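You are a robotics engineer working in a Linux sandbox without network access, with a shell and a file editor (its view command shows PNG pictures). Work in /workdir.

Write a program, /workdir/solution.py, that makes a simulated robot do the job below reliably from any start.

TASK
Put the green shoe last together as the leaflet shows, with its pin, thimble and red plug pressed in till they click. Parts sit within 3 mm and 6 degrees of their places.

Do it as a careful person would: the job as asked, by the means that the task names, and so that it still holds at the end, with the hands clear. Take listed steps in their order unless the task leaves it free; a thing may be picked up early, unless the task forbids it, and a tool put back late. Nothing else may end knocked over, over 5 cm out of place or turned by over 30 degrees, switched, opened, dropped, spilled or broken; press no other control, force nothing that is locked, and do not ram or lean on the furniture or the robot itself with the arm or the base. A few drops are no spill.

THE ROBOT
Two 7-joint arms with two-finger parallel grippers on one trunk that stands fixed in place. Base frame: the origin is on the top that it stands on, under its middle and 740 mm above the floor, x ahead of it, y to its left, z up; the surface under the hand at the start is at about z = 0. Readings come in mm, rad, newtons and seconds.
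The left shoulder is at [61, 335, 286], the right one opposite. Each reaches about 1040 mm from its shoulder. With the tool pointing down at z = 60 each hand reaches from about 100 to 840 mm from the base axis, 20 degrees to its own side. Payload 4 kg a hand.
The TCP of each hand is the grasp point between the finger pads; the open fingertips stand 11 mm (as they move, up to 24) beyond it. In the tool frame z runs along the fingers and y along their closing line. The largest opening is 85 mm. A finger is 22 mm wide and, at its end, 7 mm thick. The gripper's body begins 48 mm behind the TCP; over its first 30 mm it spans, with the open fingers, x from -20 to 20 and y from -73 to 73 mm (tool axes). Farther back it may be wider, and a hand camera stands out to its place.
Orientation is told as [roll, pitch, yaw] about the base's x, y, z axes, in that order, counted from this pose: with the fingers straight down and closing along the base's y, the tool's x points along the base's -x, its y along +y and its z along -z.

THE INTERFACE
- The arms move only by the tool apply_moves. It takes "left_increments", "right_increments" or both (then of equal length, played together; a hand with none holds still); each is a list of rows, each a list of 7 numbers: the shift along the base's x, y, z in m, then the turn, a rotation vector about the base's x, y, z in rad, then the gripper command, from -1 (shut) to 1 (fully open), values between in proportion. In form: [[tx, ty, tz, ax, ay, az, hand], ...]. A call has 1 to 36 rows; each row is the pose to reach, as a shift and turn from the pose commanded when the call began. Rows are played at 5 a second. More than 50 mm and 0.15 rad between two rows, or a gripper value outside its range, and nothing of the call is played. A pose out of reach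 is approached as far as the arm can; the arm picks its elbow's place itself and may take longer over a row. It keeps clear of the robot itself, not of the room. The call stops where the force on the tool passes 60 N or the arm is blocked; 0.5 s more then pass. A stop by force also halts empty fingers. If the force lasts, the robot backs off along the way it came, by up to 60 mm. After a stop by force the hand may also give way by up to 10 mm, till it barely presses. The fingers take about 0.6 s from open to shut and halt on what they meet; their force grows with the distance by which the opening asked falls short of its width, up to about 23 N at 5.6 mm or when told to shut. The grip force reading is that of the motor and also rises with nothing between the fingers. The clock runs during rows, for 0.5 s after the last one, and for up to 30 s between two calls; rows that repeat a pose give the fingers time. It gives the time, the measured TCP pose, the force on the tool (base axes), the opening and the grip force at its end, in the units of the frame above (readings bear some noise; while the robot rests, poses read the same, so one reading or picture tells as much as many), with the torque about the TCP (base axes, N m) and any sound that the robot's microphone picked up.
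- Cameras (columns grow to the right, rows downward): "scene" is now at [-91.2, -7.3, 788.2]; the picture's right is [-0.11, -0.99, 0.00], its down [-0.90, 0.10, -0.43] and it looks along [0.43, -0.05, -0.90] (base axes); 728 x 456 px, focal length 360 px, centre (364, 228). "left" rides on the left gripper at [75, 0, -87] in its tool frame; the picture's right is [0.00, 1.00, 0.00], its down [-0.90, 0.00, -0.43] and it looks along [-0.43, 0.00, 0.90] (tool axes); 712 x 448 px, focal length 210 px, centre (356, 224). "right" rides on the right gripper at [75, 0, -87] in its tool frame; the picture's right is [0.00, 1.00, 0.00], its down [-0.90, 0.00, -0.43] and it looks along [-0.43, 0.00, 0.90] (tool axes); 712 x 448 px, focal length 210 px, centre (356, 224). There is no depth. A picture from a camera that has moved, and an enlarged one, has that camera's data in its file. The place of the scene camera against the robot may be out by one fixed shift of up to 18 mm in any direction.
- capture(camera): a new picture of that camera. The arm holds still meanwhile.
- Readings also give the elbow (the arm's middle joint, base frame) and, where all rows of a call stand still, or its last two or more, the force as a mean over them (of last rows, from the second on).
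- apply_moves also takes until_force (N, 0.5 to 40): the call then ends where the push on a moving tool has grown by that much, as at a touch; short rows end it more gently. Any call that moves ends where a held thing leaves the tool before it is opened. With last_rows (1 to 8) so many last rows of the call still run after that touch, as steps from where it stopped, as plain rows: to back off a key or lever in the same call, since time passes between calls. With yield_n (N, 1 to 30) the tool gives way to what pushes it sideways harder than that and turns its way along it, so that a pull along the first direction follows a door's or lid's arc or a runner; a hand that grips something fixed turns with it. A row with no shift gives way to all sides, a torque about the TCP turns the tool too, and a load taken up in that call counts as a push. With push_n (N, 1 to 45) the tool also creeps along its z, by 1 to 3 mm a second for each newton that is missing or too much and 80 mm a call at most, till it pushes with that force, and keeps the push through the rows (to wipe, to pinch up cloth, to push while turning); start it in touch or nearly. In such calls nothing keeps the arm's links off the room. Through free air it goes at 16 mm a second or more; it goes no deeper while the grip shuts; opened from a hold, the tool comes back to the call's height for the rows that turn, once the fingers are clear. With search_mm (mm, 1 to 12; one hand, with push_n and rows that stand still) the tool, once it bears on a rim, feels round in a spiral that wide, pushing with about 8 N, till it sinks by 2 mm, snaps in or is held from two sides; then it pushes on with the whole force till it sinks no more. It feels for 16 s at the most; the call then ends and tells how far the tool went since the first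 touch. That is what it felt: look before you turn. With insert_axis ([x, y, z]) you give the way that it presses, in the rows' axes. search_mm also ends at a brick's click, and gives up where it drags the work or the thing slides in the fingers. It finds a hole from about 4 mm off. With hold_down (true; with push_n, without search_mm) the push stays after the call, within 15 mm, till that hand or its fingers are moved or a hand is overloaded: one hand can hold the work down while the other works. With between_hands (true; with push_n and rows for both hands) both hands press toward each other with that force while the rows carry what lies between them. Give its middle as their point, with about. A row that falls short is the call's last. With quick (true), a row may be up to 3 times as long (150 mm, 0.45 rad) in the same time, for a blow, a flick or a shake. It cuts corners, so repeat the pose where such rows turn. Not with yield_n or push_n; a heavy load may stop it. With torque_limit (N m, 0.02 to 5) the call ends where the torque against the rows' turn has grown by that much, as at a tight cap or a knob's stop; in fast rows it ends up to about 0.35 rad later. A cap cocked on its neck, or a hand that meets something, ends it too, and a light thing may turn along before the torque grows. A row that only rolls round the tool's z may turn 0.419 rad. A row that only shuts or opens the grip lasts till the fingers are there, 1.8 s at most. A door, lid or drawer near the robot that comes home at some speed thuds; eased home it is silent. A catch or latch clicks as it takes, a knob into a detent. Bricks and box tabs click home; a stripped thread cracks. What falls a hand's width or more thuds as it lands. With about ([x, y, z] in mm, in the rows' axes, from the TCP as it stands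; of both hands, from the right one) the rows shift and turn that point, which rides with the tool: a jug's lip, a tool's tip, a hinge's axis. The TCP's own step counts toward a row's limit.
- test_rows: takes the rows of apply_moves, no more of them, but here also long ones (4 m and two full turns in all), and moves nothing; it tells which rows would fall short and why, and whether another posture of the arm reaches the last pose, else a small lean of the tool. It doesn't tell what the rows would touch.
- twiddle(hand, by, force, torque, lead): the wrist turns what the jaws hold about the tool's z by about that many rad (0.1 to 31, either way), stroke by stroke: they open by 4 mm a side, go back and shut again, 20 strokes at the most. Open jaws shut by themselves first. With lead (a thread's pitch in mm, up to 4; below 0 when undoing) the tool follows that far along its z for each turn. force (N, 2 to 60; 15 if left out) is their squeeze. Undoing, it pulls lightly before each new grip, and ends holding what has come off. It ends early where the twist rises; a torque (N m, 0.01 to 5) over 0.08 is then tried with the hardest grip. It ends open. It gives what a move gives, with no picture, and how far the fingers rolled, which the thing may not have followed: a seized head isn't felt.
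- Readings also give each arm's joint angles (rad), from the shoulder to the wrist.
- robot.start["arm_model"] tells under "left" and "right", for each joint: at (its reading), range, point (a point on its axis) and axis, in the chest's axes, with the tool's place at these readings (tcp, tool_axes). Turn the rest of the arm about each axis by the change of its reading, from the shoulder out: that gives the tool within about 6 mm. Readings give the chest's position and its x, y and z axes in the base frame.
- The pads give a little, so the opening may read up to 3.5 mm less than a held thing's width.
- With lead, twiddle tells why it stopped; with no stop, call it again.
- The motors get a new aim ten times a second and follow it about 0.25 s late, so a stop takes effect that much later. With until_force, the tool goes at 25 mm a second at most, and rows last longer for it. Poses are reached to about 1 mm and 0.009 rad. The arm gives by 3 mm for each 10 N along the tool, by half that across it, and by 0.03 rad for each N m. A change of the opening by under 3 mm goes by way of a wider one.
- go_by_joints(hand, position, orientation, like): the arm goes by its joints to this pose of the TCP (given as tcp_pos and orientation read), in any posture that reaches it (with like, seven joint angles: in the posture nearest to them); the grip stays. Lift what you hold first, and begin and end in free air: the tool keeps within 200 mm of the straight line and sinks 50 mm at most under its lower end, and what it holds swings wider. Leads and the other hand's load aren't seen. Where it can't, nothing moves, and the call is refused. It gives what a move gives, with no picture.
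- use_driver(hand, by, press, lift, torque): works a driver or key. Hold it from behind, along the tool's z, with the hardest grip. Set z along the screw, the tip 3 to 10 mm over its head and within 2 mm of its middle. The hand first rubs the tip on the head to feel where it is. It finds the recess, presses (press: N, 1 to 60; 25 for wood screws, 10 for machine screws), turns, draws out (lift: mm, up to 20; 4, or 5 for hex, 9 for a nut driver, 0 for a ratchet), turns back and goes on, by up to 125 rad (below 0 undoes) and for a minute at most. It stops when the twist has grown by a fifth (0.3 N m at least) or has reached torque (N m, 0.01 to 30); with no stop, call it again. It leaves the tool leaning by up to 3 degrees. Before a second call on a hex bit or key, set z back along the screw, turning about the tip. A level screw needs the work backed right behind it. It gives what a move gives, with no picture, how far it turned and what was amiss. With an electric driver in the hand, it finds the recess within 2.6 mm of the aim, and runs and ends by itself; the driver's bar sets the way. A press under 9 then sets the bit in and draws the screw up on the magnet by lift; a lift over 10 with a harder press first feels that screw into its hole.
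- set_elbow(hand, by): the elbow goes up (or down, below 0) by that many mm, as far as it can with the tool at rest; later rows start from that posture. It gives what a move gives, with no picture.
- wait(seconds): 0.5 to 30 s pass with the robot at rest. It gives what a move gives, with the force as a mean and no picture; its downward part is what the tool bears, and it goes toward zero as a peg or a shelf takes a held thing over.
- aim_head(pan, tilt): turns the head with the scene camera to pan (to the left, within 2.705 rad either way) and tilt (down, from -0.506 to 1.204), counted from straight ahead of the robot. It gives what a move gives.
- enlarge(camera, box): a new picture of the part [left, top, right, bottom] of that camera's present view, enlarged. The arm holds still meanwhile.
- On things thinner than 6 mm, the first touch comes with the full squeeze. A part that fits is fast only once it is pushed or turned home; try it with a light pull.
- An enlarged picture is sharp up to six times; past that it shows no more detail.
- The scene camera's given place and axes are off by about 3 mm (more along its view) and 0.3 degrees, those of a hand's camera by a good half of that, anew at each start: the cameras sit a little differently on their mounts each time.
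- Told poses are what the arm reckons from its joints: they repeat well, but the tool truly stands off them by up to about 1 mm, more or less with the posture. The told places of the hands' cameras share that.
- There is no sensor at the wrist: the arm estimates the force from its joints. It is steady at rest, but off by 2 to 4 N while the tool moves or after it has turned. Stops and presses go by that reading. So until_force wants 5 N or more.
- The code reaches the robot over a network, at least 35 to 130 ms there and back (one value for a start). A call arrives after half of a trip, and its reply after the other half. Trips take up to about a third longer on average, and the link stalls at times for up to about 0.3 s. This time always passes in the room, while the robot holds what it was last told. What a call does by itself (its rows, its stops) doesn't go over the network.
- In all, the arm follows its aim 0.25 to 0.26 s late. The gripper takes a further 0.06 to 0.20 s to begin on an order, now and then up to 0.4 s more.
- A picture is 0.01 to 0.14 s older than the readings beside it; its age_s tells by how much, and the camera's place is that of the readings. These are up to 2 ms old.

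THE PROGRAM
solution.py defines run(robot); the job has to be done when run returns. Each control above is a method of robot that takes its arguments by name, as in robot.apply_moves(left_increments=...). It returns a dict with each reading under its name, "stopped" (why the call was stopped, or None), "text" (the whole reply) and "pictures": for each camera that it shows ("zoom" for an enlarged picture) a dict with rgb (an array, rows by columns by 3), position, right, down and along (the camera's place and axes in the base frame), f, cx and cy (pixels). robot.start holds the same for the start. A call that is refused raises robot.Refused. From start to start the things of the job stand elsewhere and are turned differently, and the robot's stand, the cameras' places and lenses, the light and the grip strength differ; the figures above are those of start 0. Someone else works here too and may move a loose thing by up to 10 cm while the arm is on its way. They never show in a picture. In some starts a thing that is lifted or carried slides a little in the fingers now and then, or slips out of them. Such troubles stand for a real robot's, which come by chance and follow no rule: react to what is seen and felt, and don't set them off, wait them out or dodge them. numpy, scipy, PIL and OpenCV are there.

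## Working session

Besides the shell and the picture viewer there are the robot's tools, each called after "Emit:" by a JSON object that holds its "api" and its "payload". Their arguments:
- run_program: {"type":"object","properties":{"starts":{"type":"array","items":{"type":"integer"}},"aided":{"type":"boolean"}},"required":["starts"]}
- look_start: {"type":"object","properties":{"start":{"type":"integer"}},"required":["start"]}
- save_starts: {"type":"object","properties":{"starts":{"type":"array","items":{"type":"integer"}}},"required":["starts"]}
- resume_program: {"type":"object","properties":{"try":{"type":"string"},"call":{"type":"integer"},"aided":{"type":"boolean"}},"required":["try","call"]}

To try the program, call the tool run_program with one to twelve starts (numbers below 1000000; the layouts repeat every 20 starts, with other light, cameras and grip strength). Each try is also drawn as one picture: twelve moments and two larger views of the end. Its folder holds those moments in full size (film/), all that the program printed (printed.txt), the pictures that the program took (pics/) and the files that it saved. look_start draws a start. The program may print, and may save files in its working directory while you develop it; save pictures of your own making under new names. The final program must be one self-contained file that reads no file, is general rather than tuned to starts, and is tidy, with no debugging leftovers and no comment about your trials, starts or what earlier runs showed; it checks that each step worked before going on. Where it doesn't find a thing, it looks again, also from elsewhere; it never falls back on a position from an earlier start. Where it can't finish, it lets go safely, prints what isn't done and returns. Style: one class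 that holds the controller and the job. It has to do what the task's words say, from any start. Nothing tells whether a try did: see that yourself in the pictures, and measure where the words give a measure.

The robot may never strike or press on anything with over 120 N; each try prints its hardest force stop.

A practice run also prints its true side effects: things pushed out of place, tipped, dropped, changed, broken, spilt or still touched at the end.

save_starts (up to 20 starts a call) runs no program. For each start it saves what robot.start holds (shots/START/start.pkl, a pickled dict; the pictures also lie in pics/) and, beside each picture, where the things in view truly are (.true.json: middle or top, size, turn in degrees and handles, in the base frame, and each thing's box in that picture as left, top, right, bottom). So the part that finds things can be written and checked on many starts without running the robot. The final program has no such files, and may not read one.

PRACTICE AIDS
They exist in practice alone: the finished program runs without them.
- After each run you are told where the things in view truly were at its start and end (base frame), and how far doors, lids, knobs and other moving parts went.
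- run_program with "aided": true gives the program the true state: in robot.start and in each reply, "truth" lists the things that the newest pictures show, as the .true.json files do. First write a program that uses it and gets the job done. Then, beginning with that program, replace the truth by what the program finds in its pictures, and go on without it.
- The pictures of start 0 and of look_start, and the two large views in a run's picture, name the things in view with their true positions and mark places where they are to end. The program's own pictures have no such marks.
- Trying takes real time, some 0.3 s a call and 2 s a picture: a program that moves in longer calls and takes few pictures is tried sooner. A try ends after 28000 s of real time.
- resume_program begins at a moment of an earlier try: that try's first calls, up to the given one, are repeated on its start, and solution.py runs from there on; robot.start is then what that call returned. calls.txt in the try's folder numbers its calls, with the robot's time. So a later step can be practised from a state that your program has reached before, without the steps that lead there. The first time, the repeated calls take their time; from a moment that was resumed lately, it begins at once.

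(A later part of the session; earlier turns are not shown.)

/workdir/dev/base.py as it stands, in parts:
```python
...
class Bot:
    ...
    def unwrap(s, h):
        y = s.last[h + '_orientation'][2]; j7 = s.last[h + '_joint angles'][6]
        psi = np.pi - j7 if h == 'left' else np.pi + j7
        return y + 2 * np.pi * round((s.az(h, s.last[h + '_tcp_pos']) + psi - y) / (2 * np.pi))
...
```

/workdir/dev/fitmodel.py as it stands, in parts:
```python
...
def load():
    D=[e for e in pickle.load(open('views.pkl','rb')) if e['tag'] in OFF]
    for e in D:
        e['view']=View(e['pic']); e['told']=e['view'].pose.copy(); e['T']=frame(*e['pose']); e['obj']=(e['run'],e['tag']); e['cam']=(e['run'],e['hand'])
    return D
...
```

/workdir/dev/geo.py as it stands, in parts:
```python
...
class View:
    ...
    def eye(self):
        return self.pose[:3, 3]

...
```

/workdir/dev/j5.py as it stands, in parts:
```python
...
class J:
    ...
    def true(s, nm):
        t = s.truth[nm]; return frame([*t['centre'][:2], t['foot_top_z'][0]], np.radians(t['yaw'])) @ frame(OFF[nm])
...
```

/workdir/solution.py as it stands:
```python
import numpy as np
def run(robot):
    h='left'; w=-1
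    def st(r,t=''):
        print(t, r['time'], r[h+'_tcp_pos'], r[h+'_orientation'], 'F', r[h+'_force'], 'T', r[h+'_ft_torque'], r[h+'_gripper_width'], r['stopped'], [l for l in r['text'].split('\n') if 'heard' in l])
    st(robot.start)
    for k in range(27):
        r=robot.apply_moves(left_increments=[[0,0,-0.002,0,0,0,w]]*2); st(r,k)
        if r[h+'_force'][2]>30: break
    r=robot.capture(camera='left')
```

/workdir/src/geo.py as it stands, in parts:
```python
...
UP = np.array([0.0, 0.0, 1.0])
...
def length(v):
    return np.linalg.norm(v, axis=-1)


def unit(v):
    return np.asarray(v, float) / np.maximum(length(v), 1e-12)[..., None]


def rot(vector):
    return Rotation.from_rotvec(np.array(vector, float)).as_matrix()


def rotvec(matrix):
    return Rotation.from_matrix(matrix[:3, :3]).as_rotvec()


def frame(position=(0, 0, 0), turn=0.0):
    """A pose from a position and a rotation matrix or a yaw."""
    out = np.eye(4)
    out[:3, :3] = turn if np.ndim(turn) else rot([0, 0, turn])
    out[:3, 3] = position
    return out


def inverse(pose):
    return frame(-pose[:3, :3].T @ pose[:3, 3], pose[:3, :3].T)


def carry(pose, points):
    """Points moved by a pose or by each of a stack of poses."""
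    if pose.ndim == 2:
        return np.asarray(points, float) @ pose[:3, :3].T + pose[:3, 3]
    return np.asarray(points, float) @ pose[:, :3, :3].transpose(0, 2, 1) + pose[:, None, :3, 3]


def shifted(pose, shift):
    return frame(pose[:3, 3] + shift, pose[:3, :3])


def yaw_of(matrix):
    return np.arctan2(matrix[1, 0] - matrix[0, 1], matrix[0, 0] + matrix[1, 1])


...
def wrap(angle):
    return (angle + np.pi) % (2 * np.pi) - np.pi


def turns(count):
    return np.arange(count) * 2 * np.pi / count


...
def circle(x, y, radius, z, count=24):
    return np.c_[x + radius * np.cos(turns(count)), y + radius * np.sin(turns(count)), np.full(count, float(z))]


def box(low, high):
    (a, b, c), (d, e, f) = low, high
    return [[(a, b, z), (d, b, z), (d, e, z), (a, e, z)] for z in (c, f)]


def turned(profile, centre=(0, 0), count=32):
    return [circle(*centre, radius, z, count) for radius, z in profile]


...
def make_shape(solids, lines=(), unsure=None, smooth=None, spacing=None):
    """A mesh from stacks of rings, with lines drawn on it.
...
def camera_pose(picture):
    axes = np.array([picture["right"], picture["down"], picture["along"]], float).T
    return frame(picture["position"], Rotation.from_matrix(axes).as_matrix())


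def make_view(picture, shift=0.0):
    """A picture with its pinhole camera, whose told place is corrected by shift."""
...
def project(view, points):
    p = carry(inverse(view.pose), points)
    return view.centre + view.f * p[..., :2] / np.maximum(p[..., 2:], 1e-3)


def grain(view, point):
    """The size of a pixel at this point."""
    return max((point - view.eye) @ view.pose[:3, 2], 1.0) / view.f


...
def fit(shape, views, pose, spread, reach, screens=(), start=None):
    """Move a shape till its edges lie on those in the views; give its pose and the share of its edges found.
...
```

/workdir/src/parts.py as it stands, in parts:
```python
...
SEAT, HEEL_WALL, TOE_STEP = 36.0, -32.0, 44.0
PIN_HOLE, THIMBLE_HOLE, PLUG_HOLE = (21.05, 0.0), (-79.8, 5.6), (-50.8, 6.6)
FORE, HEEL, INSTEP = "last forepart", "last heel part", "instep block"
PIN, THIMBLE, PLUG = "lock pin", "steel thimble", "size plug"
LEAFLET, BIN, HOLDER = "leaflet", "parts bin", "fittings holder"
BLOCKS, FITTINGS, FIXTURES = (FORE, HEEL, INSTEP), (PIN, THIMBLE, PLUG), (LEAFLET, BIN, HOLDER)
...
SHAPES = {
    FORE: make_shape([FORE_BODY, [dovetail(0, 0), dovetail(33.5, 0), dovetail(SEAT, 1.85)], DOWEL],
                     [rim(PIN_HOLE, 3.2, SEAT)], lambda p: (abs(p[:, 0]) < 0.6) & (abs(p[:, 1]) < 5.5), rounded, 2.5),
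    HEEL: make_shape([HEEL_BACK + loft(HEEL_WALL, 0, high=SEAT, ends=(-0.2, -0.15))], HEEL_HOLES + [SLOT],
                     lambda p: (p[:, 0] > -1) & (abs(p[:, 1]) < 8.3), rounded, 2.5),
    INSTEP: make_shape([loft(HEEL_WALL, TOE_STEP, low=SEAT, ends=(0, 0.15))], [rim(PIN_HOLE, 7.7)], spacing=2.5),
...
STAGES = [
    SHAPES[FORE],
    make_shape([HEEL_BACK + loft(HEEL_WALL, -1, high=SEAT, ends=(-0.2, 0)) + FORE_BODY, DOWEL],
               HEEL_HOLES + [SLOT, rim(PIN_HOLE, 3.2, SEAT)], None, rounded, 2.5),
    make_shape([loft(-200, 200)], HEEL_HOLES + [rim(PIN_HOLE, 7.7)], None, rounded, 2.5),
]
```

```bash
cd /workdir/src; cat >> parts.py <<'EOF'
# Each part's place in the last's frame, and how far above that it begins to enter.
PLACES = {HEEL: ((0, 0, 0), 36.0), INSTEP: ((0, 0, 0), 9.0), PIN: ((*PIN_HOLE, 18.0), 30.0),
          THIMBLE: ((*THIMBLE_HOLE, 48.0), 30.0), PLUG: ((*PLUG_HOLE, 68.0), 10.0)}
WIDTHS = {FORE: 75.5, HEEL: 58.5, INSTEP: 48.5, PIN: 13.0, THIMBLE: 18.0, PLUG: 14.0}
EOF
cat > arm.py <<'EOF'


# ---------------------------------------------------------------- the robot

SHOULDERS = {"left": np.array([61.0, 335.0, 286.0]), "right": np.array([61.0, -335.0, 286.0])}
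SIDES = {"left": 1, "right": -1}
UPPER_ARM, FOREARM, WRIST, WIDEST = 421.0, 314.0, 310.0, 85.0
DOWN = np.diag([-1.0, 1.0, -1.0])
ROBOT = make_shape([turned([(50, 0), (50, 40)]), box((-120, -30, 80), (75, 30, 100)),
                    [circle(0, 0, 22, 40), circle(-5, 0, 22, 100), circle(-110, 0, 22, 650)],
                    *(turned([(52, 0), (52, 330)], shoulder[:2]) for shoulder in SHOULDERS.values())], spacing=6)


def tool_pose(position, yaw, pitch=0.0):
    return frame(position, rot([0, 0, yaw]) @ rot([0, pitch, 0]) @ DOWN)


PARKS = {"left": tool_pose((330, 430, 330), np.pi), "right": tool_pose((330, -400, 330), np.pi)}


def fingertip(opening):
    """How far the fingertips stand beyond the TCP."""
    return np.sqrt(57.1 ** 2 - (opening / 2 - 4.9) ** 2) - 32


def pad_shape(opening):
    t = fingertip(opening)
    return make_shape([[[(-11, y, t - 37.5), (11, y, t - 37.5), (11, y, t - 2), (9, y, t), (-9, y, t), (-11, y, t - 2)]
                        for y in (s * opening / 2, s * (opening / 2 + 7))] for s in (-1, 1)])


def finger_shape(opening):
    """All of the gripper that its own camera sees."""
    t, w = fingertip(opening), opening / 2
    levels = [(12, w, w + 13, t + 0.5), (12, w, w + 14, t - 36), (16, w, w + 33, t - 37), (20, 5, 73, -80)]
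    return make_shape([[[(-x, s * a, z), (x, s * a, z), (x, s * b, z), (-x, s * b, z)] for x, a, b, z in levels]
                       for s in (-1, 1)] + [box((-17, -35, -80), (17, 35, -49))])


def hand_balls(opening):
    """The hand as balls (x, y, z, radius) in the tool's frame."""
    t, w = fingertip(opening), opening / 2
    half = [(x, w + 3.5, t - z, 3.5) for x in (-7.5, 0, 7.5) for z in (3.5, 10, 18, 26, 34)]
    half += [(x, w + 7, t - z, 6) for x in (-5, 5) for z in (12, 22, 32)]
    half += [(x, w + 17 + k * (31 - 0.7 * w), t - 50 - 42 * k, 15) for x in (-5, 5) for k in (0, 0.5, 1)]
    half += [(x, w + 8 + k * (5 - w), t - 44 + k * (-18 - t), 6) for x in (-13, 13) for k in (0, 0.5)]
    half += [(x, y, -58, 10) for x in (-10, 10) for y in (8, 28)] + [(0, 20, -82, 25), (35, 26, -153, 24), (58, 26, -153, 24)]
    whole = [(0, 0, -z, 40) for z in (115, 150, 185, 220, 255)] + [(0, 0, -WRIST, 55), (58, 0, -153, 24)]
    whole += [(81, 0, -102, 22), (52, 0, -108, 16), (-36, 0, -104, 23)]
    return np.vstack([half, np.array(half) * (1, -1, 1, 1), whole])


def posture(hand, poses):
    """For a stack of tool poses, with the elbow up: the slack to the arm's limits, the last joint's twist, the elbow."""
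    along, across = poses[:, :3, 2], poses[:, :3, 1]
    wrist = poses[:, :3, 3] - WRIST * along
    arm = wrist - SHOULDERS[hand]
    reach, out = length(arm), unit(arm)
    bend = np.arccos(np.clip((FOREARM ** 2 + reach ** 2 - UPPER_ARM ** 2) / (2 * FOREARM * reach), -1, 1))[:, None]
    forearm = out * np.cos(bend) - unit(UP - out * out[:, 2:]) * np.sin(bend)
    hinge = np.cross(along, forearm)
    twist = np.arctan2(np.sum(np.cross(across, hinge) * along, 1), np.sum(hinge * across, 1))
    flex = np.arccos(np.clip(np.sum(forearm * along, 1), -1, 1))
    own_side = np.minimum(SIDES[hand] * wrist[:, 1], SIDES[hand] * poses[:, 1, 3]) + 220
    slack = np.min([reach - 255, 720 - reach, length(arm[:, :2]) - 170, 300 * (flex - 0.3), 300 * (1.95 - flex), own_side], 0)
    return slack, twist, wrist - FOREARM * forearm


def gap(obstacles, poses, balls):
    """For a stack of poses: how near the balls come to the points in the tree, up to 40 mm."""
    distances = obstacles.query(carry(poses, balls[:, :3]), distance_upper_bound=95)[0]
    return np.minimum((distances - balls[:, 3]).min(1), 40)


def lowest(poses, balls):
    return (carry(poses, balls[:, :3])[..., 2] - balls[:, 3]).min(1)


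def raised(poses, height):
    out = np.array(poses)
    out[..., 2, 3] += height
    return out


def between(start, end, step, yaw=None):
    """Evenly spaced tool poses after start and up to end; yaw is the turn about the vertical on the way."""
    first, last = (yaw_of(pose[:3, :3] @ DOWN) for pose in (start, end))
    yaw = wrap(last - first) if yaw is None else yaw
    a, b = (rotvec(pose[:3, :3] @ DOWN @ rot([0, 0, -y])) for pose, y in ((start, first), (end, last)))
    count = int(max(length(end[:3, 3] - start[:3, 3]) / step, (abs(yaw) + length(b - a)) / 0.12)) + 1
    k = np.arange(1, count + 1)[:, None] / count
    out = start + k[..., None] * (end - start)
    out[:, :3, :3] = rot(a + k * (b - a)) @ rot((first + k * yaw) * UP) @ DOWN
    return out


def grasps(name):
    """The ways to hold a part: the tool's poses in the part's frame, what each costs, and its kind."""
    def hold(point, yaw, pitch, edge=0.0):
        return tool_pose(point, yaw, pitch) @ frame((edge * np.sign(pitch), 0, -fingertip(WIDTHS[name])))

    ways = []
    pitches = np.radians([0, 15, -15, 30, -30, 45, -45])
    if name in BLOCKS:
        point, skew, lifts = {FORE: ((48, 6.7, 5), 0, [0]), HEEL: ((-66, 4.8, 24), -0.04, [0, 10, 20]),
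                              INSTEP: ((-8, 0, 39), 0, [0])}[name]
        for yaw, pitch, lift in product((0, np.pi), pitches, lifts):
            pose = hold(point + UP * (lift + 8 * abs(np.sin(pitch))), yaw + skew, pitch)
            ways.append((pose, 3 * abs(pitch) + lift / 20, len(ways)))
    else:
        standing, lying, edge = {PIN: (26, 23.5, -1.5), THIMBLE: (25.5, 22, 0), PLUG: (6.5, 4, -1.5)}[name]
        kinds = [(standing + 3 * abs(np.sin(pitch)), pitch, 6.5) for pitch in pitches]
        kinds += [(lying, pitch, edge) for pitch in np.radians([45, -45])]
        if name != PLUG:
            kinds += [(SHAPES[name].corners[:, 2].max() - 7, pitch, -2) for pitch in np.radians([135, -135])]
        for (kind, (z, pitch, edge)), yaw in product(enumerate(kinds), turns(24)):
            ways.append((hold(z * UP, yaw, pitch, edge), 3 * abs(pitch) + 0.1 * kind, kind))
    return [np.array(column) for column in zip(*ways)]
EOF
cat > job.py <<'EOF'


# ---------------------------------------------------------------- the job

ON_TABLE = (4, 4, 1.0, 1e-4, 1e-4, 0.06)
LOOSE = (3, 3, 3, 0.15, 0.15, 0.15)
GRIPPED = (0.5, 0.5, 0.3, 0.01, 0.01, 0.01)


class LastAssembler:
    """Moves the robot, keeps track of the things on the table and does the job.

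    A step that goes wrong raises RuntimeError; the hands are then cleared and the step is tried anew.
    """

    def __init__(self, robot):
        self.robot, self.now = robot, robot.start
        self.lenses = dict(robot.start["pictures"])
        self.mounts = {hand: inverse(self.tool(hand)) @ camera_pose(self.lenses[hand]) for hand in SIDES}
        self.camera_errors = {camera: np.zeros(3) for camera in self.lenses}
        self.aims = {hand: self.tool(hand) for hand in SIDES}
        self.openings = dict.fromkeys(SIDES, WIDEST)
        self.poses = {}
        self.load = None
        self.done = []
        self.clicked = False

    # ------------------------------------------------------------ moving

    def call(self, control, **arguments):
        try:
            reply = getattr(self.robot, control)(**arguments)
        except self.robot.Refused as refusal:
            raise RuntimeError(f"{control} was refused: {refusal}") from refusal
        if "left_tcp_pos" in reply:
            self.now = reply
        self.clicked |= any("heard" in line and ("snap" in line or "click" in line) for line in reply["text"].splitlines())
        return reply

    def tool(self, hand):
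        turn = Rotation.from_euler("xyz", self.now[hand + "_orientation"]).as_matrix()
        return frame(self.now[hand + "_tcp_pos"], turn @ DOWN)

    def width(self, hand):
        return self.now[hand + "_gripper_width"]

    def play(self, hand, poses, touching=False, **options):
        """Send the tool through up to 36 poses; tell whether they were all played."""
        aim, grip = self.aims[hand], 2 * self.openings[hand] / WIDEST - 1
        rows = [np.r_[(pose[:3, 3] - aim[:3, 3]) / 1000, rotvec(pose @ inverse(aim)), grip].tolist() for pose in poses]
        reply = self.call("apply_moves", **{hand + "_increments": rows}, **options)
        aim, tool = poses[-1], self.tool(hand)
        played = not reply["stopped"] and "out of reach" not in reply["text"]
        if not played:
            aim = tool
        elif not touching:
            aim = frame(aim[:3, 3] + 0.3 * (tool[:3, 3] - aim[:3, 3]), rot(0.3 * rotvec(tool @ inverse(aim))) @ aim[:3, :3])
        self.aims[hand] = aim
        return played

    def move(self, hand, pose, step=15.0, **options):
        """Go straight to a pose close by; tell whether the way was free."""
        way = [*between(self.aims[hand], pose, step), pose]
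        return all(self.play(hand, way[k:k + 36], **options) for k in range(0, len(way), 36))

    def go(self, hand, pose, step=15.0, **options):
        if not self.move(hand, pose, step, **options):
            raise RuntimeError(f"the {hand} hand did not get through")
        self.check_load(hand)

    def grip(self, hand, opening, touching=False):
        self.openings[hand] = min(opening, WIDEST)
        self.play(hand, [self.aims[hand]] * 4, touching)

    def check_load(self, hand):
        if self.load and abs(self.width(hand) - WIDTHS[self.load.name]) > 0.3 * WIDTHS[self.load.name]:
            name, self.load = self.load.name, None
            raise RuntimeError(f"the {name} is not between the fingers")

    def travel(self, hand, goal):
        """Go to a pose on a way that keeps the hand and its load off everything."""
        for leg in self.route(hand, goal):
            for piece in np.array_split(leg, len(leg) // 16 + 1):
                if not self.play(hand, [*piece, piece[-1]]):
                    self.check_load(hand)
                    raise RuntimeError(f"the {hand} hand was stopped on its way")
                self.check_load(hand)
                if length(self.now[hand + "_elbow"] - posture(hand, piece[-1:])[2][0]) > 60:
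                    self.call("set_elbow", hand=hand, by=300)

    def route(self, hand, goal):
        start, room = self.aims[hand], self.room(self.load and self.load.name)
        balls = hand_balls(self.width(hand))
        if self.load:
            cloud = carry(self.load.held, SHAPES[self.load.name].cloud)
            balls = np.vstack([balls, np.pad(cloud[::len(cloud) // 120], ((0, 0), (0, 1)))])

        def clearance(poses):
            return np.minimum(gap(room, poses, balls), lowest(poses, balls))

        ends = np.array([start, goal])
        margin, least = min(20, clearance(ends).min() - 1.5), min(10, posture(hand, ends)[0].min() - 5)
        joint = -SIDES[hand] * self.now[hand + "_joint angles"][6]
        yaw = wrap(yaw_of(goal[:3, :3] @ DOWN) - yaw_of(start[:3, :3] @ DOWN))
        mean = (start[:3, 3] + goal[:3, 3]) / 2
        outward = unit((mean - SHOULDERS[hand]) * (1, 1, 0))
        best = None
        for height, bulge in sorted(product((0, 25, 50, 80, 120, 170, 230, 300), (0, 60, -60, 130, -130, 220)),
                                    key=lambda way: way[0] + abs(way[1]) / 2):
            first, last = (raised(pose, max(0, ends[:, 2, 3].min() + height - pose[2, 3])) for pose in ends)
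            ways = []
            for turn in (yaw, yaw - np.copysign(2 * np.pi, yaw)):
                across = between(first, last, 30 if bulge == 0 else 18, turn)
                across[:, :3, 3] += bulge * np.sin(np.pi * np.arange(1, len(across) + 1) / len(across))[:, None] * outward
                twist = np.unwrap(np.r_[joint, posture(hand, across)[1]])
                ways.append((abs(twist[-1]) + 3 * max(0, abs(twist).max() - 3.2) + 0.02 * abs(turn), turn, across))
            across = min(ways, key=lambda way: way[:2])[2]
            legs = [between(start, first, 20)] * int(first[2, 3] > start[2, 3]) + [across]
            legs += [between(last, goal, 20)] * int(last[2, 3] > goal[2, 3])
            poses = np.vstack([start[None], *legs])
            if posture(hand, poses)[0].min() < least or length(np.diff(poses[:, :3, 3], axis=0)).max() > 45:
                continue
            room_left = clearance(np.vstack([poses, (poses[1:] + poses[:-1]) / 2])).min()
            if room_left >= margin:
                return legs
            if best is None or room_left > best[0]:
                best = room_left, legs
        if best is None or best[0] < min(margin, 6):
            raise RuntimeError(f"there is no free way for the {hand} hand")
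        return best[1]

    def park(self, hand):
        if length(self.tool(hand)[:3, 3] - PARKS[hand][:3, 3]) > 10:
            self.rise(hand, 110)
            self.openings[hand] = WIDEST
            self.travel(hand, PARKS[hand])

    def rise(self, hand, level):
        """Go straight up till the hand's lowest point is at that level."""
        short = level - lowest(self.aims[hand][None], hand_balls(self.width(hand)))[0]
        if short > 0:
            self.move(hand, raised(self.aims[hand], short))

    # ------------------------------------------------------------ planning

    def shape(self, name):
        return STAGES[(HEEL in self.done) + (INSTEP in self.done)] if name == FORE else SHAPES[name]

    def cloud(self, name):
        points = self.shape(name).cloud
        if name == FORE:
            points = np.vstack([points, *(SHAPES[n].cloud + PLACES[n][0] for n in FITTINGS if n in self.done)])
        return carry(self.poses[name], points)

    def room(self, *without):
        """All that the hands have to keep off, as a tree of points."""
        clouds = [ROBOT.cloud] + [self.cloud(name) for name in self.poses if name not in without]
        if LEAFLET in self.poses:
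            clouds.append(carry(self.poses[LEAFLET], BEHIND_LEAFLET.cloud))
        return cKDTree(np.vstack(clouds))

    def opening_for(self, name):
        return min(WIDEST, WIDTHS[name] + (30 if name in BLOCKS else 18))

    def effort(self, hand, tools, opening, room):
        """How awkward it is to come down to each of these tool poses; infinite where it cannot be done."""
        cost = np.full(len(tools), np.inf)
        slack, twist, _ = posture(hand, tools)
        slack = np.minimum(slack, posture(hand, raised(tools, 100))[0])
        good = (slack > 0) & (tools[:, 2, 2] < -0.58)
        if good.any():
            balls, tools, slack, twist = hand_balls(opening), tools[good], slack[good], abs(twist[good])
            free = np.min([gap(room, raised(tools, height), balls) for height in (0, 20, 45, 75, 105)], 0)
            cost[good] = (np.maximum(0, 40 - slack) / 30 + 0.15 * twist + 2 * np.maximum(0, twist - 2.5)
                          + length(tools[:, :2, 3] - SHOULDERS[hand][:2]) / 500
                          + np.where(free > 3, 8 * np.exp(-np.maximum(free, 0) / 8), np.inf))
        return cost

    def plan_grasp(self, name, goals):
        """The best hand and hold for a part, if possible one from which it can go straight to one of the goals."""
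        holds, costs, kinds = grasps(name)
        tools, room, opening = self.poses[name] @ holds, self.room(name), self.opening_for(name)
        own = cKDTree(SHAPES[name].cloud)
        fits = ((abs(tools[:, 2, 1]) < 0.13) & (lowest(tools, hand_balls(WIDTHS[name])) > 0.4)
                & (gap(own, holds, hand_balls(opening)) > 1.5))
        choices = []
        for hand in SIDES:
            cost = np.where(fits, costs, np.inf)
            cost[fits] += self.effort(hand, tools[fits], opening, room)
            for kind in np.unique(kinds[np.isfinite(cost)]):
                k = np.where(kinds == kind, cost, np.inf).argmin()
                choices.append((cost[k], hand, holds[k]))
        best = (np.inf, None, None)
        for cost, hand, hold in sorted(choices, key=lambda choice: choice[0]):
            if cost < best[0]:
                onward = self.plan_goal(hand, name, inverse(hold), goals)[0]
                best = min(best, (cost + min(onward, 15), hand, hold), key=lambda choice: choice[0])
        if best[1] is None:
            raise RuntimeError(f"neither hand can get at the {name}")
        return best[1:]

    def plan_goal(self, hand, name, held, goals):
        """The cost and the pose of the best of the goals for a part that lies thus in the hand."""
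        poses, costs = goals
        tools = poses @ inverse(held)
        balls, opening = hand_balls(WIDTHS[name] + 8), self.opening_for(name)
        onto_last = name != FORE and length(poses[0, :2, 3] - self.poses[FORE][:2, 3]) < 85 and goals is self.place_of
        costs = costs + np.where(lowest(tools, balls) > 0.4, 0, np.inf)
        if onto_last:
            last = cKDTree(self.cloud(FORE))
            costs = costs + np.where(gap(last, tools, balls) > 1.2, 0, np.inf)
            if name in BLOCKS:
                camera_at_toe = tools[:, :3, 0] @ self.poses[FORE][:3, 0] > 0
                costs = costs + np.where(camera_at_toe, 0, np.inf if name == HEEL else 1.0)
            costs = costs + 2 * np.maximum(0, -tools[:, 2, 0])
        good = np.isfinite(costs)
        costs[good] += self.effort(hand, tools[good], opening, self.room(name, FORE if onto_last else name))
        return costs.min(), poses[costs.argmin()]

    def places(self, name):
        """The poses in which the fingers may leave a part in the last, and what each costs."""
        point, entry = PLACES[name]
        if name in BLOCKS:
            return self.poses[FORE][None], np.zeros(1)
        heights = np.arange(1, entry - {PIN: 10, THIMBLE: 8, PLUG: 3}[name] + 0.1, 1 if name == PLUG else 2)
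        ways = [(self.poses[FORE] @ frame(point + UP * z, yaw), z / entry) for z, yaw in product(heights, turns(24))]
        return [np.array(column) for column in zip(*ways)]

    def spots(self, name):
        """Free places on the table for a part; for the forepart they leave room for the whole job."""
        poses = np.array([frame((x, y, 0), yaw)
                          for x, y, yaw in product(range(140, 480, 30), range(-270, 271, 30), turns(12))])
        balls = np.pad(SHAPES[name].cloud[::len(SHAPES[name].cloud) // 40], ((0, 0), (0, 1)))
        if name == FORE:
            poses = np.vstack([self.poses[FORE][None], poses[abs(poses[:, 1, 3]) < 160]])
            balls = np.pad(STAGES[2].cloud[::100], ((0, 0), (0, 1)))
        room = self.room(name)
        free = gap(room, poses, balls + (0, 0, 0, 20)) + 20
        poses, free = poses[free > 25], free[free > 25]
        costs = (60 - free) / 15 + length(poses[:, :2, 3] - self.poses[name][:2, 3]) / 600
        if name == FORE:
            for block in (HEEL, INSTEP):
                holds, prices, _ = grasps(block)
                hold = holds[np.where(holds[:, 0, 0] > 0, prices, np.inf).argmin()]
                efforts = np.minimum([self.effort(hand, poses @ hold, WIDEST, room) for hand in SIDES], 8)
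                costs += efforts.mean(0) + efforts.min(0)
        else:
            costs += length(poses[:, :2, 3] - (300, 0)) / 200
        order = np.argsort(costs)[:240]
        if not len(order):
            raise RuntimeError(f"there is no free place for the {name}")
        return poses[order], costs[order] - costs.min()

    # ------------------------------------------------------------ looking with the hands

    def zoom(self, camera, points, margin=8.0):
        """An enlarged view of these points."""
        lens = self.lenses[camera]
        pose = camera_pose(lens) if camera == "scene" else self.tool(camera) @ self.mounts[camera]
        error = self.camera_errors[camera]
        error = error if camera == "scene" else self.tool(camera)[:3, :3] @ error
        whole = SimpleNamespace(pose=shifted(pose, error), eye=pose[:3, 3], f=lens["f"], centre=np.array([lens["cx"], lens["cy"]]))
        size = np.array(lens["rgb"].shape[1::-1])
        pixels = np.clip(project(whole, points), 0, size)
        middle = (pixels.min(0) + pixels.max(0)) / 2
        share = np.clip(((np.ptp(pixels, axis=0) + 2 * margin / grain(whole, points.mean(0))) / size).max(), 1 / 6, 1)
        corner = np.clip(middle - share * size / 2, 0, size - share * size)
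        picture = self.call("enlarge", camera=camera, box=[int(v) for v in (*corner, *(corner + share * size))])
        return make_view(picture["pictures"]["zoom"], error)

    def calibrate(self, hand):
        """Correct the hand camera's told place by where it sees its own finger pads."""
        pads, tool = pad_shape(self.width(hand)), self.tool(hand)
        view = self.zoom(hand, carry(tool, pads.corners), 5)
        seen, share = fit(pads, [view], tool, (3, 3, 3, 1e-4, 1e-4, 1e-4), 4)
        if share > 0.5:
            self.camera_errors[hand] -= (inverse(tool) @ seen)[:3, 3]

    def screens(self, hand, name):
        """What may hide a thing from a hand's camera."""
        screens = [(finger_shape(self.width(hand)), self.tool(hand))]
        if self.load and self.load.name != name:
            screens.append((SHAPES[self.load.name], self.tool(hand) @ self.load.held))
        if name != FORE and FORE in self.done:
            screens.append((self.shape(FORE), self.poses[FORE]))
        return screens

    def measure(self, hand, name, reach=4.0, around=None):
        """Refine the pose of a thing on the table by a hand's camera; tell how far its points moved."""
        shape, pose = self.shape(name), self.poses[name]
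        points = carry(pose, shape.corners)
        view = self.zoom(hand, points if around is None else points[length(points - around) < 60], reach + 4)
        spread = np.multiply(ON_TABLE, (reach / 4, reach / 4, 1, 1, 1, reach / 4))
        found, share = fit(shape, [view], pose, spread, reach, self.screens(hand, name))
        self.trace("measure", hand, name, view, pose, found, share)
        if share < 0.62:
            raise RuntimeError(f"the {name} is not where it was seen")
        self.poses[name] = found
        return length(carry(found, shape.corners) - points).max()

    def measure_load(self, hand):
        """See how the part lies in the fingers; tell how far it has slid."""
        name, shape = self.load.name, SHAPES[self.load.name]
        pose, screens = self.tool(hand) @ self.load.held, self.screens(hand, name)
        view = self.zoom(hand, carry(pose, shape.corners))
        found, share = fit(shape, [view], pose, GRIPPED, 2, screens)
        slid, better = fit(shape, [view], pose, LOOSE, 5, screens)
        if better > share + 0.06:
            found, share = slid, better
        self.trace("load", hand, name, view, pose, found, share)
        if share < 0.55:
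            raise RuntimeError(f"the {name} cannot be made out in the fingers")
        self.load.held = inverse(self.tool(hand)) @ found
        return length(carry(found, shape.corners) - carry(pose, shape.corners)).max()

    def trace(self, *a):
        pass

    # ------------------------------------------------------------ handling the parts

    def pick_up(self, name, goals):
        """Take a part from the table; give the hand that holds it."""
        hand, hold = self.plan_grasp(name, goals)
        self.park("left" if hand == "right" else "right")
        shut = hand_balls(WIDTHS[name])

        def hover(level):
            tool = self.poses[name] @ hold
            return raised(tool, level - lowest(tool[None], shut)[0] + 60 * max(0, -tool[2, 0]))

        self.openings[hand] = WIDEST
        self.travel(hand, hover(105))
        self.measure(hand, name, 14)
        self.openings[hand] = self.opening_for(name)
        self.go(hand, hover(self.cloud(name)[:, 2].max() + 22))
        self.measure(hand, name)
        self.go(hand, hover(self.cloud(name)[:, 2].max() + 6))
        self.go(hand, self.poses[name] @ hold, 6, until_force=10)
        self.grip(hand, 0, touching=True)
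        self.load = SimpleNamespace(name=name, held=inverse(self.tool(hand)) @ self.poses[name])
        self.load.held[1, 3] -= (self.load.held @ hold)[1, 3]
        self.check_load(hand)
        self.go(hand, raised(self.aims[hand], 25), 6)
        self.measure_load(hand)
        return hand

    def holding(self, pose):
        """The tool's pose that brings the load to this pose."""
        return pose @ inverse(self.load.held)

    def release(self, hand):
        name = self.load.name
        self.poses[name], self.load = self.tool(hand) @ self.load.held, None
        self.grip(hand, WIDTHS[name] + (22 if name in BLOCKS else 9), touching=True)
        self.rise(hand, self.cloud(name)[:, 2].max() + 15)

    def set_down(self, hand, pose):
        self.travel(hand, self.holding(raised(pose, 25)))
        self.measure_load(hand)
        self.go(hand, self.holding(raised(pose, 5)), 8)
        self.go(hand, self.holding(raised(pose, -0.7)), 2, touching=True, until_force=12)
        self.release(hand)

    def insert(self, hand, name, goal):
        """Bring the load over its place in the last and slide it in as far as the goal."""
        point, entry = PLACES[name]
        goal = inverse(self.poses[FORE]) @ goal
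        left = goal[2, 3] - point[2]

        def at(height, aside=(0, 0)):
            return self.holding(self.poses[FORE] @ shifted(goal, (*aside, height - left)))

        above = {HEEL: 50, INSTEP: 50, PIN: 50}.get(name, entry + 8)
        look = at(above + 12)
        look = shifted(look, (-20 if name in FITTINGS else 0) * look[:3, 0] * (1, 1, 0) + 70 * max(0, -look[2, 0]) * UP)
        self.travel(hand, look)
        self.measure_load(hand)
        self.measure(hand, FORE, 8)
        focus = carry(self.poses[FORE], (*point[:2], SEAT if name in BLOCKS else point[2] + entry))
        self.measure(hand, FORE, 2, focus)
        if name == INSTEP:
            self.go(hand, at(above, (3, 0)))
            self.go(hand, at(entry + 4, (3, 0)), 6, until_force=10)
        else:
            self.go(hand, at(above))
        for aside in [(0, 0), (0, 0)] + [(r * np.cos(a), r * np.sin(a)) for r in (0.9, 1.8) for a in turns(5)]:
            self.go(hand, at(entry + 3, aside), 5)
            if self.measure_load(hand) > 0.4:
                self.go(hand, at(entry + 3, aside), 5)
            if self.slide(hand, at(max(left, entry - 5), aside)) and self.slide(hand, at(left - 1.5 * (name in BLOCKS), aside)):
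                return self.release(hand)
        raise RuntimeError(f"the {name} does not go in")

    def slide(self, hand, tool):
        """Lower the load to this tool pose; tell whether it went along."""
        part = tool @ self.load.held
        free = self.move(hand, tool, 2.5, touching=True, until_force=18)
        self.check_load(hand)
        slid = self.measure_load(hand)
        lag = (self.tool(hand) @ self.load.held)[2, 3] - part[2, 3]
        self.trace("slide", hand, free, slid, lag)
        return free and slid < 2 and lag < 2.5

    def press(self, name):
        """Push a fitting home with shut fingertips till it clicks."""
        top = SHAPES[name].corners[:, 2].max()
        point = np.add(PLACES[name][0], (2.5 * (name == PIN), 0, top + fingertip(0)))
        yaws = (np.pi / 2, -np.pi / 2) if name == PIN else turns(12)
        tools = np.array([self.poses[FORE] @ tool_pose(point, yaw) for yaw in yaws])
        room = self.room(name, FORE)
        choices = []
        for hand in SIDES:
            costs = self.effort(hand, tools, 0, room) + length(self.tool(hand)[:3, 3] - tools[0, :3, 3]) / 100
            costs += [0.3 * length(rotvec(tool @ inverse(self.tool(hand)))) for tool in tools]
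            choices.append((costs.min(), hand, tools[costs.argmin()]))
        cost, hand, tool = min(choices, key=lambda choice: choice[0])
        if not np.isfinite(cost):
            raise RuntimeError(f"neither hand can press the {name}")
        self.park("left" if hand == "right" else "right")
        proud = self.cloud(name)[:, 2].max() - (tool[2, 3] - fingertip(0))
        self.openings[hand] = 0
        self.travel(hand, raised(tool, proud + 20))
        self.go(hand, raised(tool, proud + 3), 8)
        for depth in (-4, -2, 0, 2, 4, 6, 8, 10, 12):
            self.move(hand, raised(tool, -depth), 1.5, touching=True)
            self.trace("press", hand, name, depth, self.tool(hand)[2, 3] - tool[2, 3])
        self.move(hand, raised(tool, 25))
        return hand

    def install(self, name):
        self.clicked = False
        if name == FORE:
            goals = self.spots(FORE)
            stay = [cost for pose, cost in zip(*goals) if np.allclose(pose, self.poses[FORE])]
            if not stay or stay[0] > 1.0:
                hand = self.pick_up(name, goals)
                self.set_down(hand, self.plan_goal(hand, name, self.load.held, goals)[1])
                self.measure(hand, FORE)
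            self.done.append(FORE)
            return
        goals = self.place_of = self.places(name)
        hand = self.pick_up(name, goals)
        cost, goal = self.plan_goal(hand, name, self.load.held, goals)
        if not np.isfinite(cost):
            self.set_down(hand, self.plan_goal(hand, name, self.load.held, self.spots(name))[1])
            return
        self.insert(hand, name, goal)
        if name in FITTINGS:
            hand = self.press(name)
        self.trace("after", hand, name)
        del self.poses[name]
        self.done.append(name)

    def run(self):
        self.survey()
        for hand in SIDES:
            self.calibrate(hand)
        for name in BLOCKS + FITTINGS:
            for _ in range(5):
                if name in self.done:
                    break
                try:
                    for hand in SIDES:
                        self.park(hand)
                    self.survey()
                    self.install(name)
                except RuntimeError as trouble:
                    print(trouble)
                    for hand in SIDES:
                        if self.load and self.width(hand) < 80 and self.openings[hand] == 0:
                            self.release(hand)
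        for hand in SIDES:
            self.park(hand)


def run(robot):
    LastAssembler(robot).run()
EOF
cat >> parts.py <<'EOF'
BEHIND_LEAFLET = make_shape([[[(0, y, 0), (193, y, 0), (193, y, 265), (153, y, 265)] for y in (-210, 210)]], spacing=10)
EOF
cat > dbg.py <<'EOF'


import pickle, time, traceback
np.set_printoptions(suppress=True, linewidth=200)
OFF = {FORE: (-50.1, -5.8, 0), HEEL: (55, -3, 0), INSTEP: (-6.1, -3.4, -36)}
def true_pose(t):
    n = t['name']; p = [*t['centre'][:2], t['foot_top_z'][0]]; y = np.radians(t['yaw'])
    if n == LEAFLET: return frame(p, y + np.pi / 2) @ frame((-96.5, 0, 0))
    if n in (BIN, HOLDER): return frame(p, y + np.pi / 2)
    return frame(p, y) @ frame(OFF.get(n, (0, 0, 0)))
def show(T): return f"{T[:3,3].round(1)} r{np.degrees(rotvec(T)).round(1)}"
def pack(v): return dict(jpg=cv2.imencode('.jpg', v.rgb, [1, 95])[1], position=v.eye.copy(), right=v.pose[:3, 0], down=v.pose[:3, 1], along=v.pose[:3, 2], f=v.f, cx=v.centre[0], cy=v.centre[1])
class Dbg(LastAssembler):
    def __init__(s, robot):
        s.log = []; s.truth = {t['name']: t for t in robot.start.get('truth') or []}; s.n = 0
        super().__init__(robot)
    def call(s, control, **k):
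        r = super().call(control, **k); s.n += 1
        for t in r.get('truth') or []: s.truth[t['name']] = t
        extra = [l[:150] for l in r['text'].split('\n') if not l.startswith(('left_', 'right_', 'time', 'chest', 'head', 'left joints', 'right joints'))]
        if extra and control not in ('enlarge', 'capture', 'set_elbow'): print('   >>', s.n, control, extra)
        return r
    def trace(s, what, hand, *a):
        if what in ('measure', 'load'):
            name, v, T0, T, share = a; m = s.shape(name).middle
            print(f'  [{s.n}/{len(s.log)}] {what} {name[:9]} {share:.2f} moved', (carry(T, m) - carry(T0, m)).round(1), np.degrees(rotvec(T @ inverse(T0))).round(1), 'z', T[2, 3].round(1))
            s.log.append(dict(tag=what + ' ' + name[-6:], name=name, stage=len(s.done), pic=pack(v), T=T, T0=T0, tool=s.tool(hand), w=s.width(hand)))
        elif what == 'after':
            v = s.zoom(hand, s.cloud(a[0]), 25); s.log.append(dict(tag='after ' + a[0][-6:], name=a[0], stage=len(s.done), pic=pack(v), T=s.poses[FORE], tool=s.tool(hand), w=s.width(hand)))
        else: print(f'  [{s.n}] {what}', hand, [round(float(x), 2) if isinstance(x, float) else x for x in a], 'F', s.now[hand + '_force'])
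    def plan_grasp(s, name, goals):
        t = time.process_time(); hand, hold = super().plan_grasp(name, goals); T = s.poses[name] @ hold
        print(f'[{s.n}] t={s.now["time"]} GRASP', name, hand, T[:3, 3].round(), 'tilt', np.degrees(np.arcsin(T[2, 0])).round(), 'twist', posture(hand, T[None])[1].round(2), 'cpu', round(time.process_time() - t, 1)); return hand, hold
    def set_down(s, hand, pose): print('  set down at', show(pose)); super().set_down(hand, pose)
    def survey(s):
        if not TRUTH: return super().survey()
        if s.poses:
            if s.now['head pan, tilt'][1] < 1.19 or abs(s.now['head pan, tilt'][0]) > .02: s.call('aim_head', pan=0, tilt=1.204)
            r = s.call('capture', camera='scene'); s.lenses['scene'] = r['pictures']['scene']
            if not s.done and not any(l['tag'] == 'tile' for l in s.log):
                s.log.append(dict(tag='whole', pic=pack(make_view(r['pictures']['scene'])), truth=dict(s.truth)))
                for b in ((60, 60, 384, 263), (344, 60, 668, 263), (60, 253, 384, 456), (344, 253, 668, 456)):
                    s.log.append(dict(tag='tile', pic=pack(make_view(s.call('enlarge', camera='scene', box=list(b))['pictures']['zoom']))))
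        for n, t in s.truth.items():
            if n not in s.done or (n == FORE and False): s.poses[n] = true_pose(t)
def run(robot):
    s = Dbg(robot)
    try: s.run(); print('DONE', s.done, s.now['time'])
    finally: pickle.dump(s.log, open('log.pkl', 'wb'))
TRUTH = True
EOF
cat > mk.sh <<'EOF'
#!/bin/sh
# mk.sh [final]
cd /workdir/src
if [ "$1" = final ]; then cat geo.py parts.py arm.py job.py > ../solution.py; else cat geo.py parts.py arm.py job.py dbg.py > ../solution.py; fi
cat geo.py parts.py arm.py job.py dbg.py > /workdir/src/sol.py
EOF
chmod +x mk.sh; ./mk.sh; cat > plan0.py <<'EOF'
from sol import *
import json,sys
class R: pass
for st in (eval(sys.argv[1]) if len(sys.argv)>1 else range(20)):
    r=R(); r.start=pickle.load(open(f'../shots/{st}/start.pkl','rb')); s=Dbg(r)
    for c in ('scene','left','right'):
        for t in json.load(open(f'../shots/{st}/pics/000_{c}.true.json'))['things']: s.poses[t['name']]=true_pose(t)
    print('START',st,len(s.poses), 'twist chk', [(posture(h,s.tool(h)[None])[1].round(2), -SIDES[h]*s.now[h+'_joint angles'][6]) for h in SIDES])
    t=time.time(); goals=s.spots(FORE); stay=[c for p,c in zip(*goals) if np.allclose(p,s.poses[FORE])]
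    try:
        if not stay or stay[0]>1:
            hand,hold=s.plan_grasp(FORE,goals); c,g=s.plan_goal(hand,FORE,inverse(hold),goals); print('     to',show(g),round(c,1),'spots cpu',round(time.time()-t,1)); s.poses[FORE]=g
        s.done.append(FORE)
        for n in (HEEL,INSTEP)+FITTINGS:
            if n not in s.poses: continue
            goals=s.place_of=s.places(n); hand,hold=s.plan_grasp(n,goals); c,g=s.plan_goal(hand,n,inverse(hold),goals)
            if c>3: print('     cost',round(c,1),'z',g[2,3].round(1))
            del s.poses[n]; s.done.append(n)
    except RuntimeError as e: print('!!!!',e)
EOF
time python3 plan0.py "[15,4,7,9]"
```

```text
START 15 9 twist chk [(array([-2.59]), -2.419), (array([2.98]), 2.409)]
[0] t=0.0 GRASP last forepart left [293. -69.  20.] tilt 0.0 twist [-1.36] cpu 3.1
     to [290. -30.   0.] r[  0.   0. -60.] 1.0 spots cpu 8.0
[0] t=0.0 GRASP last heel part left [368. 120.  44.] tilt 0.0 twist [-0.04] cpu 0.1
[0] t=0.0 GRASP instep block left [228. 248.  26.] tilt -15.0 twist [0.01] cpu 0.1
[0] t=0.0 GRASP lock pin right [ 433. -138.   51.] tilt 0.0 twist [0.] cpu 2.6
[0] t=0.0 GRASP steel thimble right [ 461. -233.   50.] tilt 0.0 twist [0.1] cpu 1.0
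[0] t=0.0 GRASP size plug right [ 281. -226.   33.] tilt -15.0 twist [-0.03] cpu 0.4
START 4 9 twist chk [(array([-2.67]), -2.403), (array([3.06]), 2.342)]
[0] t=0.0 GRASP last forepart left [212. -60.  20.] tilt 0.0 twist [-1.85] cpu 0.8
     to [200. -30.   0.] r[  0.   0. -60.] 1.6 spots cpu 1.8
[0] t=0.0 GRASP last heel part right [ 68. 107.  44.] tilt 0.0 twist [-0.16] cpu 0.1
[0] t=0.0 GRASP instep block right [177. 149.  25.] tilt 0.0 twist [-2.33] cpu 0.1
[0] t=0.0 GRASP lock pin left [ 254. -164.   51.] tilt 0.0 twist [-0.46] cpu 2.4
[0] t=0.0 GRASP steel thimble left [  5. -91.  50.] tilt 0.0 twist [-0.29] cpu 0.9
[0] t=0.0 GRASP size plug left [  88. -142.   32.] tilt 0.0 twist [0.08] cpu 0.9
START 7 8 twist chk [(array([2.42]), 2.29), (array([2.27]), 2.274)]Traceback (most recent call last):
  File "/workdir/src/plan0.py", line 9, in <module>
    t=time.time(); goals=s.spots(FORE); stay=[c for p,c in zip(*goals) if np.allclose(p,s.poses[FORE])]
                         ~~~~~~~^^^^^^
  File "/workdir/src/sol.py", line 732, in spots
    room = self.room(name)
  File "/workdir/src/sol.py", line 652, in room
    clouds = [ROBOT.cloud] + [self.cloud(name) for name in self.poses if name not in without]
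                              ~~~~~~~~~~^^^^^^
  File "/workdir/src/sol.py", line 645, in cloud
    points = self.shape(name).cloud
             ~~~~~~~~~~^^^^^^
  File "/workdir/src/sol.py", line 642, in shape
    return STAGES[(HEEL in self.done) + (INSTEP in self.done)] if name == FORE else SHAPES[name]
                                                                                    ~~~~~~^^^^^^
KeyError: 'pen pot'

real	0m20.720s
user	0m20.675s
sys	0m0.156s
```

```bash
cd /workdir; python3 - <<'EOF'
import json,collections
names=collections.defaultdict(list)
for st in range(20):
    seen={}
    for c in ('scene','left','right'):
        for t in json.load(open(f'shots/{st}/pics/000_{c}.true.json'))['things']: seen[t['name']]=t
    for n,t in seen.items(): names[n].append((st,t['centre'],t['size']))
for n,v in names.items():
    print(n,len(v), v if len(v)<12 else '')
EOF
```

```text
last forepart 20 
last heel part 20 
instep block 20 
lock pin 19 
steel thimble 20 
size plug 19 
leaflet 20 
parts bin 19 
fittings holder 20 
pen pot 1 [(7, [401.0, 1015.0, 49.0], [80.0, 80.0, 98.0])]
```

```bash
cd /workdir/src; python3 - <<'EOF'
s=open('arm.py').read()
s=s.replace("""    own_side = np.minimum(SIDES[hand] * wrist[:, 1], SIDES[hand] * poses[:, 1, 3]) + 220
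""","""    own_side = np.min([SIDES[hand] * p[:, 1] + np.clip(1.5 * p[:, 0] - 80, 0, 220) for p in (wrist, poses[:, :3, 3])], 0)
""")
open('arm.py','w').write(s)
s=open('dbg.py').read()
s=s.replace("if n not in s.done or (n == FORE and False)","if n not in s.done and n in SHAPES")
open('dbg.py','w').write(s)
s=open('plan0.py').read()
s=s.replace("['things']: s.poses[t['name']]=true_pose(t)","['things']:\n            if t['name'] in SHAPES: s.poses[t['name']]=true_pose(t)")
s=s.replace(", 'twist chk', [(posture(h,s.tool(h)[None])[1].round(2), -SIDES[h]*s.now[h+'_joint angles'][6]) for h in SIDES]","")
open('plan0.py','w').write(s)
EOF
./mk.sh; time python3 plan0.py > /tmp/p.txt; grep -v "tilt -\?0.0 twist \[-\?[012]\.[0-4]\|tilt -\?0.0 twist \[-\?[01]" /tmp/p.txt | sed 's/\[0\] t=0.0 GRASP//' | cut -c1-100
```

```text
START 0 9
     to [260. -90.   0.] r[  -0.   -0. -120.] 1.2 spots cpu 2.5
 last heel part left [264. 113.  45.] tilt 15.0 twist [2.64] cpu 0.3
 instep block left [ 65. 145.  26.] tilt 30.0 twist [-3.1] cpu 0.1
 size plug right [ 335. -262.   49.] tilt 15.0 twist [-2.48] cpu 1.2
START 1 9
 last forepart left [263. -21.  20.] tilt 0.0 twist [2.] cpu 3.2
     to [290. -30.   0.] r[  0.   0. -60.] 1.0 spots cpu 9.3
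 instep block left [300. 252.  26.] tilt -15.0 twist [-0.25] cpu 0.1
 steel thimble right [ 263. -303.   52.] tilt -15.0 twist [0.01] cpu 0.6
START 2 9
!!!! neither hand can get at the last forepart
START 3 9
 last forepart right [ 233. -214.   22.] tilt -30.0 twist [0.13] cpu 0.4
     to [ 230. -120.    0.] r[  0.   0. 180.] 0.6 spots cpu 1.9
 instep block left [237. 247.  26.] tilt -15.0 twist [0.02] cpu 0.1
 size plug right [ 184. -374.   33.] tilt -30.0 twist [0.] cpu 0.3
START 4 9
     to [200. -30.   0.] r[  0.   0. -60.] 1.6 spots cpu 1.7
 last heel part left [ 67. 102.  55.] tilt 15.0 twist [3.05] cpu 0.1
     cost inf z 0.0
 steel thimble right [ -1. -93.  52.] tilt -30.0 twist [0.2] cpu 1.5
 size plug right [  88. -142.   33.] tilt -15.0 twist [-0.07] cpu 0.6
START 5 8
     to [200. -90.   0.] r[  -0.   -0. -150.] 1.6 spots cpu 2.6
 last heel part left [184.  68.  45.] tilt -15.0 twist [0.28] cpu 0.4
 steel thimble right [ 185. -265.   52.] tilt -30.0 twist [-0.03] cpu 1.3
START 6 9
 last forepart right [ 327. -200.   21.] tilt -15.0 twist [-0.27] cpu 0.9
     to [230. -90.   0.] r[  0.   0. -30.] 0.8 spots cpu 2.2
 lock pin right [ 132. -180.   52.] tilt -30.0 twist [-0.12] cpu 0.9
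START 7 7
 last forepart left [ 69. 169.  22.] tilt 30.0 twist [3.12] cpu 0.0
     to [140. 150.   0.] r[  0.   0. 180.] 2.9 spots cpu 0.3
 instep block left [288. 392.  26.] tilt -30.0 twist [0.17] cpu 0.1
 lock pin right [  72. -145.   53.] tilt -15.0 twist [-0.09] cpu 1.1
     cost inf z 19.0
!!!! neither hand can get at the steel thimble
START 8 9
     to [320.   0.   0.] r[ 0.  0. 60.] 1.1 spots cpu 5.6
 instep block left [201. 349.  24.] tilt -45.0 twist [-0.05] cpu 0.0
     cost inf z 0.0
 steel thimble right [ 505. -316.   52.] tilt 15.0 twist [-2.15] cpu 1.0
 size plug right [ 553. -167.   33.] tilt -30.0 twist [-0.96] cpu 0.5
START 9 9
 last forepart left [151. -25.  22.] tilt -30.0 twist [0.16] cpu 0.3
     to [200.   0.   0.] r[ 0.  0. 90.] 1.2 spots cpu 1.5
 instep block left [  2. 173.  26.] tilt 30.0 twist [-3.08] cpu 0.1
     cost inf z 0.0
 steel thimble right [  74. -203.   52.] tilt -30.0 twist [0.01] cpu 1.7
 size plug right [ 322. -167.   33.] tilt -30.0 twist [-0.17] cpu 1.3
START 10 9
     to [260.  30.   0.] r[ 0.  0. 30.] 1.1 spots cpu 8.7
 steel thimble right [ 264. -251.   52.] tilt -15.0 twist [-0.04] cpu 1.4
START 11 9
     to [290.   0.   0.] r[0. 0. 0.] 1.3 spots cpu 10.9
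 last heel part left [338. 276.  54.] tilt 0.0 twist [2.82] cpu 0.3
 lock pin right [ 258. -223.   53.] tilt -15.0 twist [0.28] cpu 0.9
START 12 9
     to [260.   0.   0.] r[0. 0. 0.] 1.4 spots cpu 10.3
 size plug right [ 156. -215.   33.] tilt -30.0 twist [0.01] cpu 0.3
START 13 9
 last forepart right [ 152. -118.   21.] tilt -15.0 twist [-0.02] cpu 0.7
     to [260. -90.   0.] r[  0.   0. -60.] 0.8 spots cpu 2.3
!!!! neither hand can get at the last heel part
START 14 9
 last forepart left [168. -24.  21.] tilt -15.0 twist [0.43] cpu 1.2
     to [200.  30.   0.] r[  0.   0. 120.] 1.0 spots cpu 3.1
 last heel part left [184. 204.  45.] tilt -30.0 twist [0.06] cpu 0.2
     cost inf z 0.0
 instep block left [172. 431.  24.] tilt -45.0 twist [-0.03] cpu 0.0
     cost inf z 0.0
 lock pin right [ 67. -66.  50.] tilt -45.0 twist [0.18] cpu 0.6
START 15 9
     to [290. -30.   0.] r[  0.   0. -60.] 1.0 spots cpu 8.6
 instep block left [228. 248.  26.] tilt -15.0 twist [0.01] cpu 0.1
 size plug right [ 281. -226.   33.] tilt -15.0 twist [-0.03] cpu 0.4
START 16 9
 steel thimble right [ 227. -234.   52.] tilt -15.0 twist [0.] cpu 1.3
START 17 9
     to [200. -30.   0.] r[  -0.   -0. -150.] 1.1 spots cpu 4.7
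 instep block left [284. 308.  26.] tilt 30.0 twist [3.05] cpu 0.1
 steel thimble right [ 462. -168.   52.] tilt -15.0 twist [-1.07] cpu 3.2
START 18 9
     to [ 320. -120.    0.] r[  0.   0. -60.] 1.3 spots cpu 8.7
 size plug right [ 210. -235.   33.] tilt -15.0 twist [-0.03] cpu 0.5
START 19 9
     to [260. -60.   0.] r[  0.   0. -60.] 1.1 spots cpu 3.2
 instep block left [318. 339.  26.] tilt -15.0 twist [0.22] cpu 0.1
     cost inf z 0.0
 steel thimble right [ 358. -339.   52.] tilt 15.0 twist [-2.44] cpu 1.8
real	3m4.582s
user	3m2.988s
sys	0m0.136s
```

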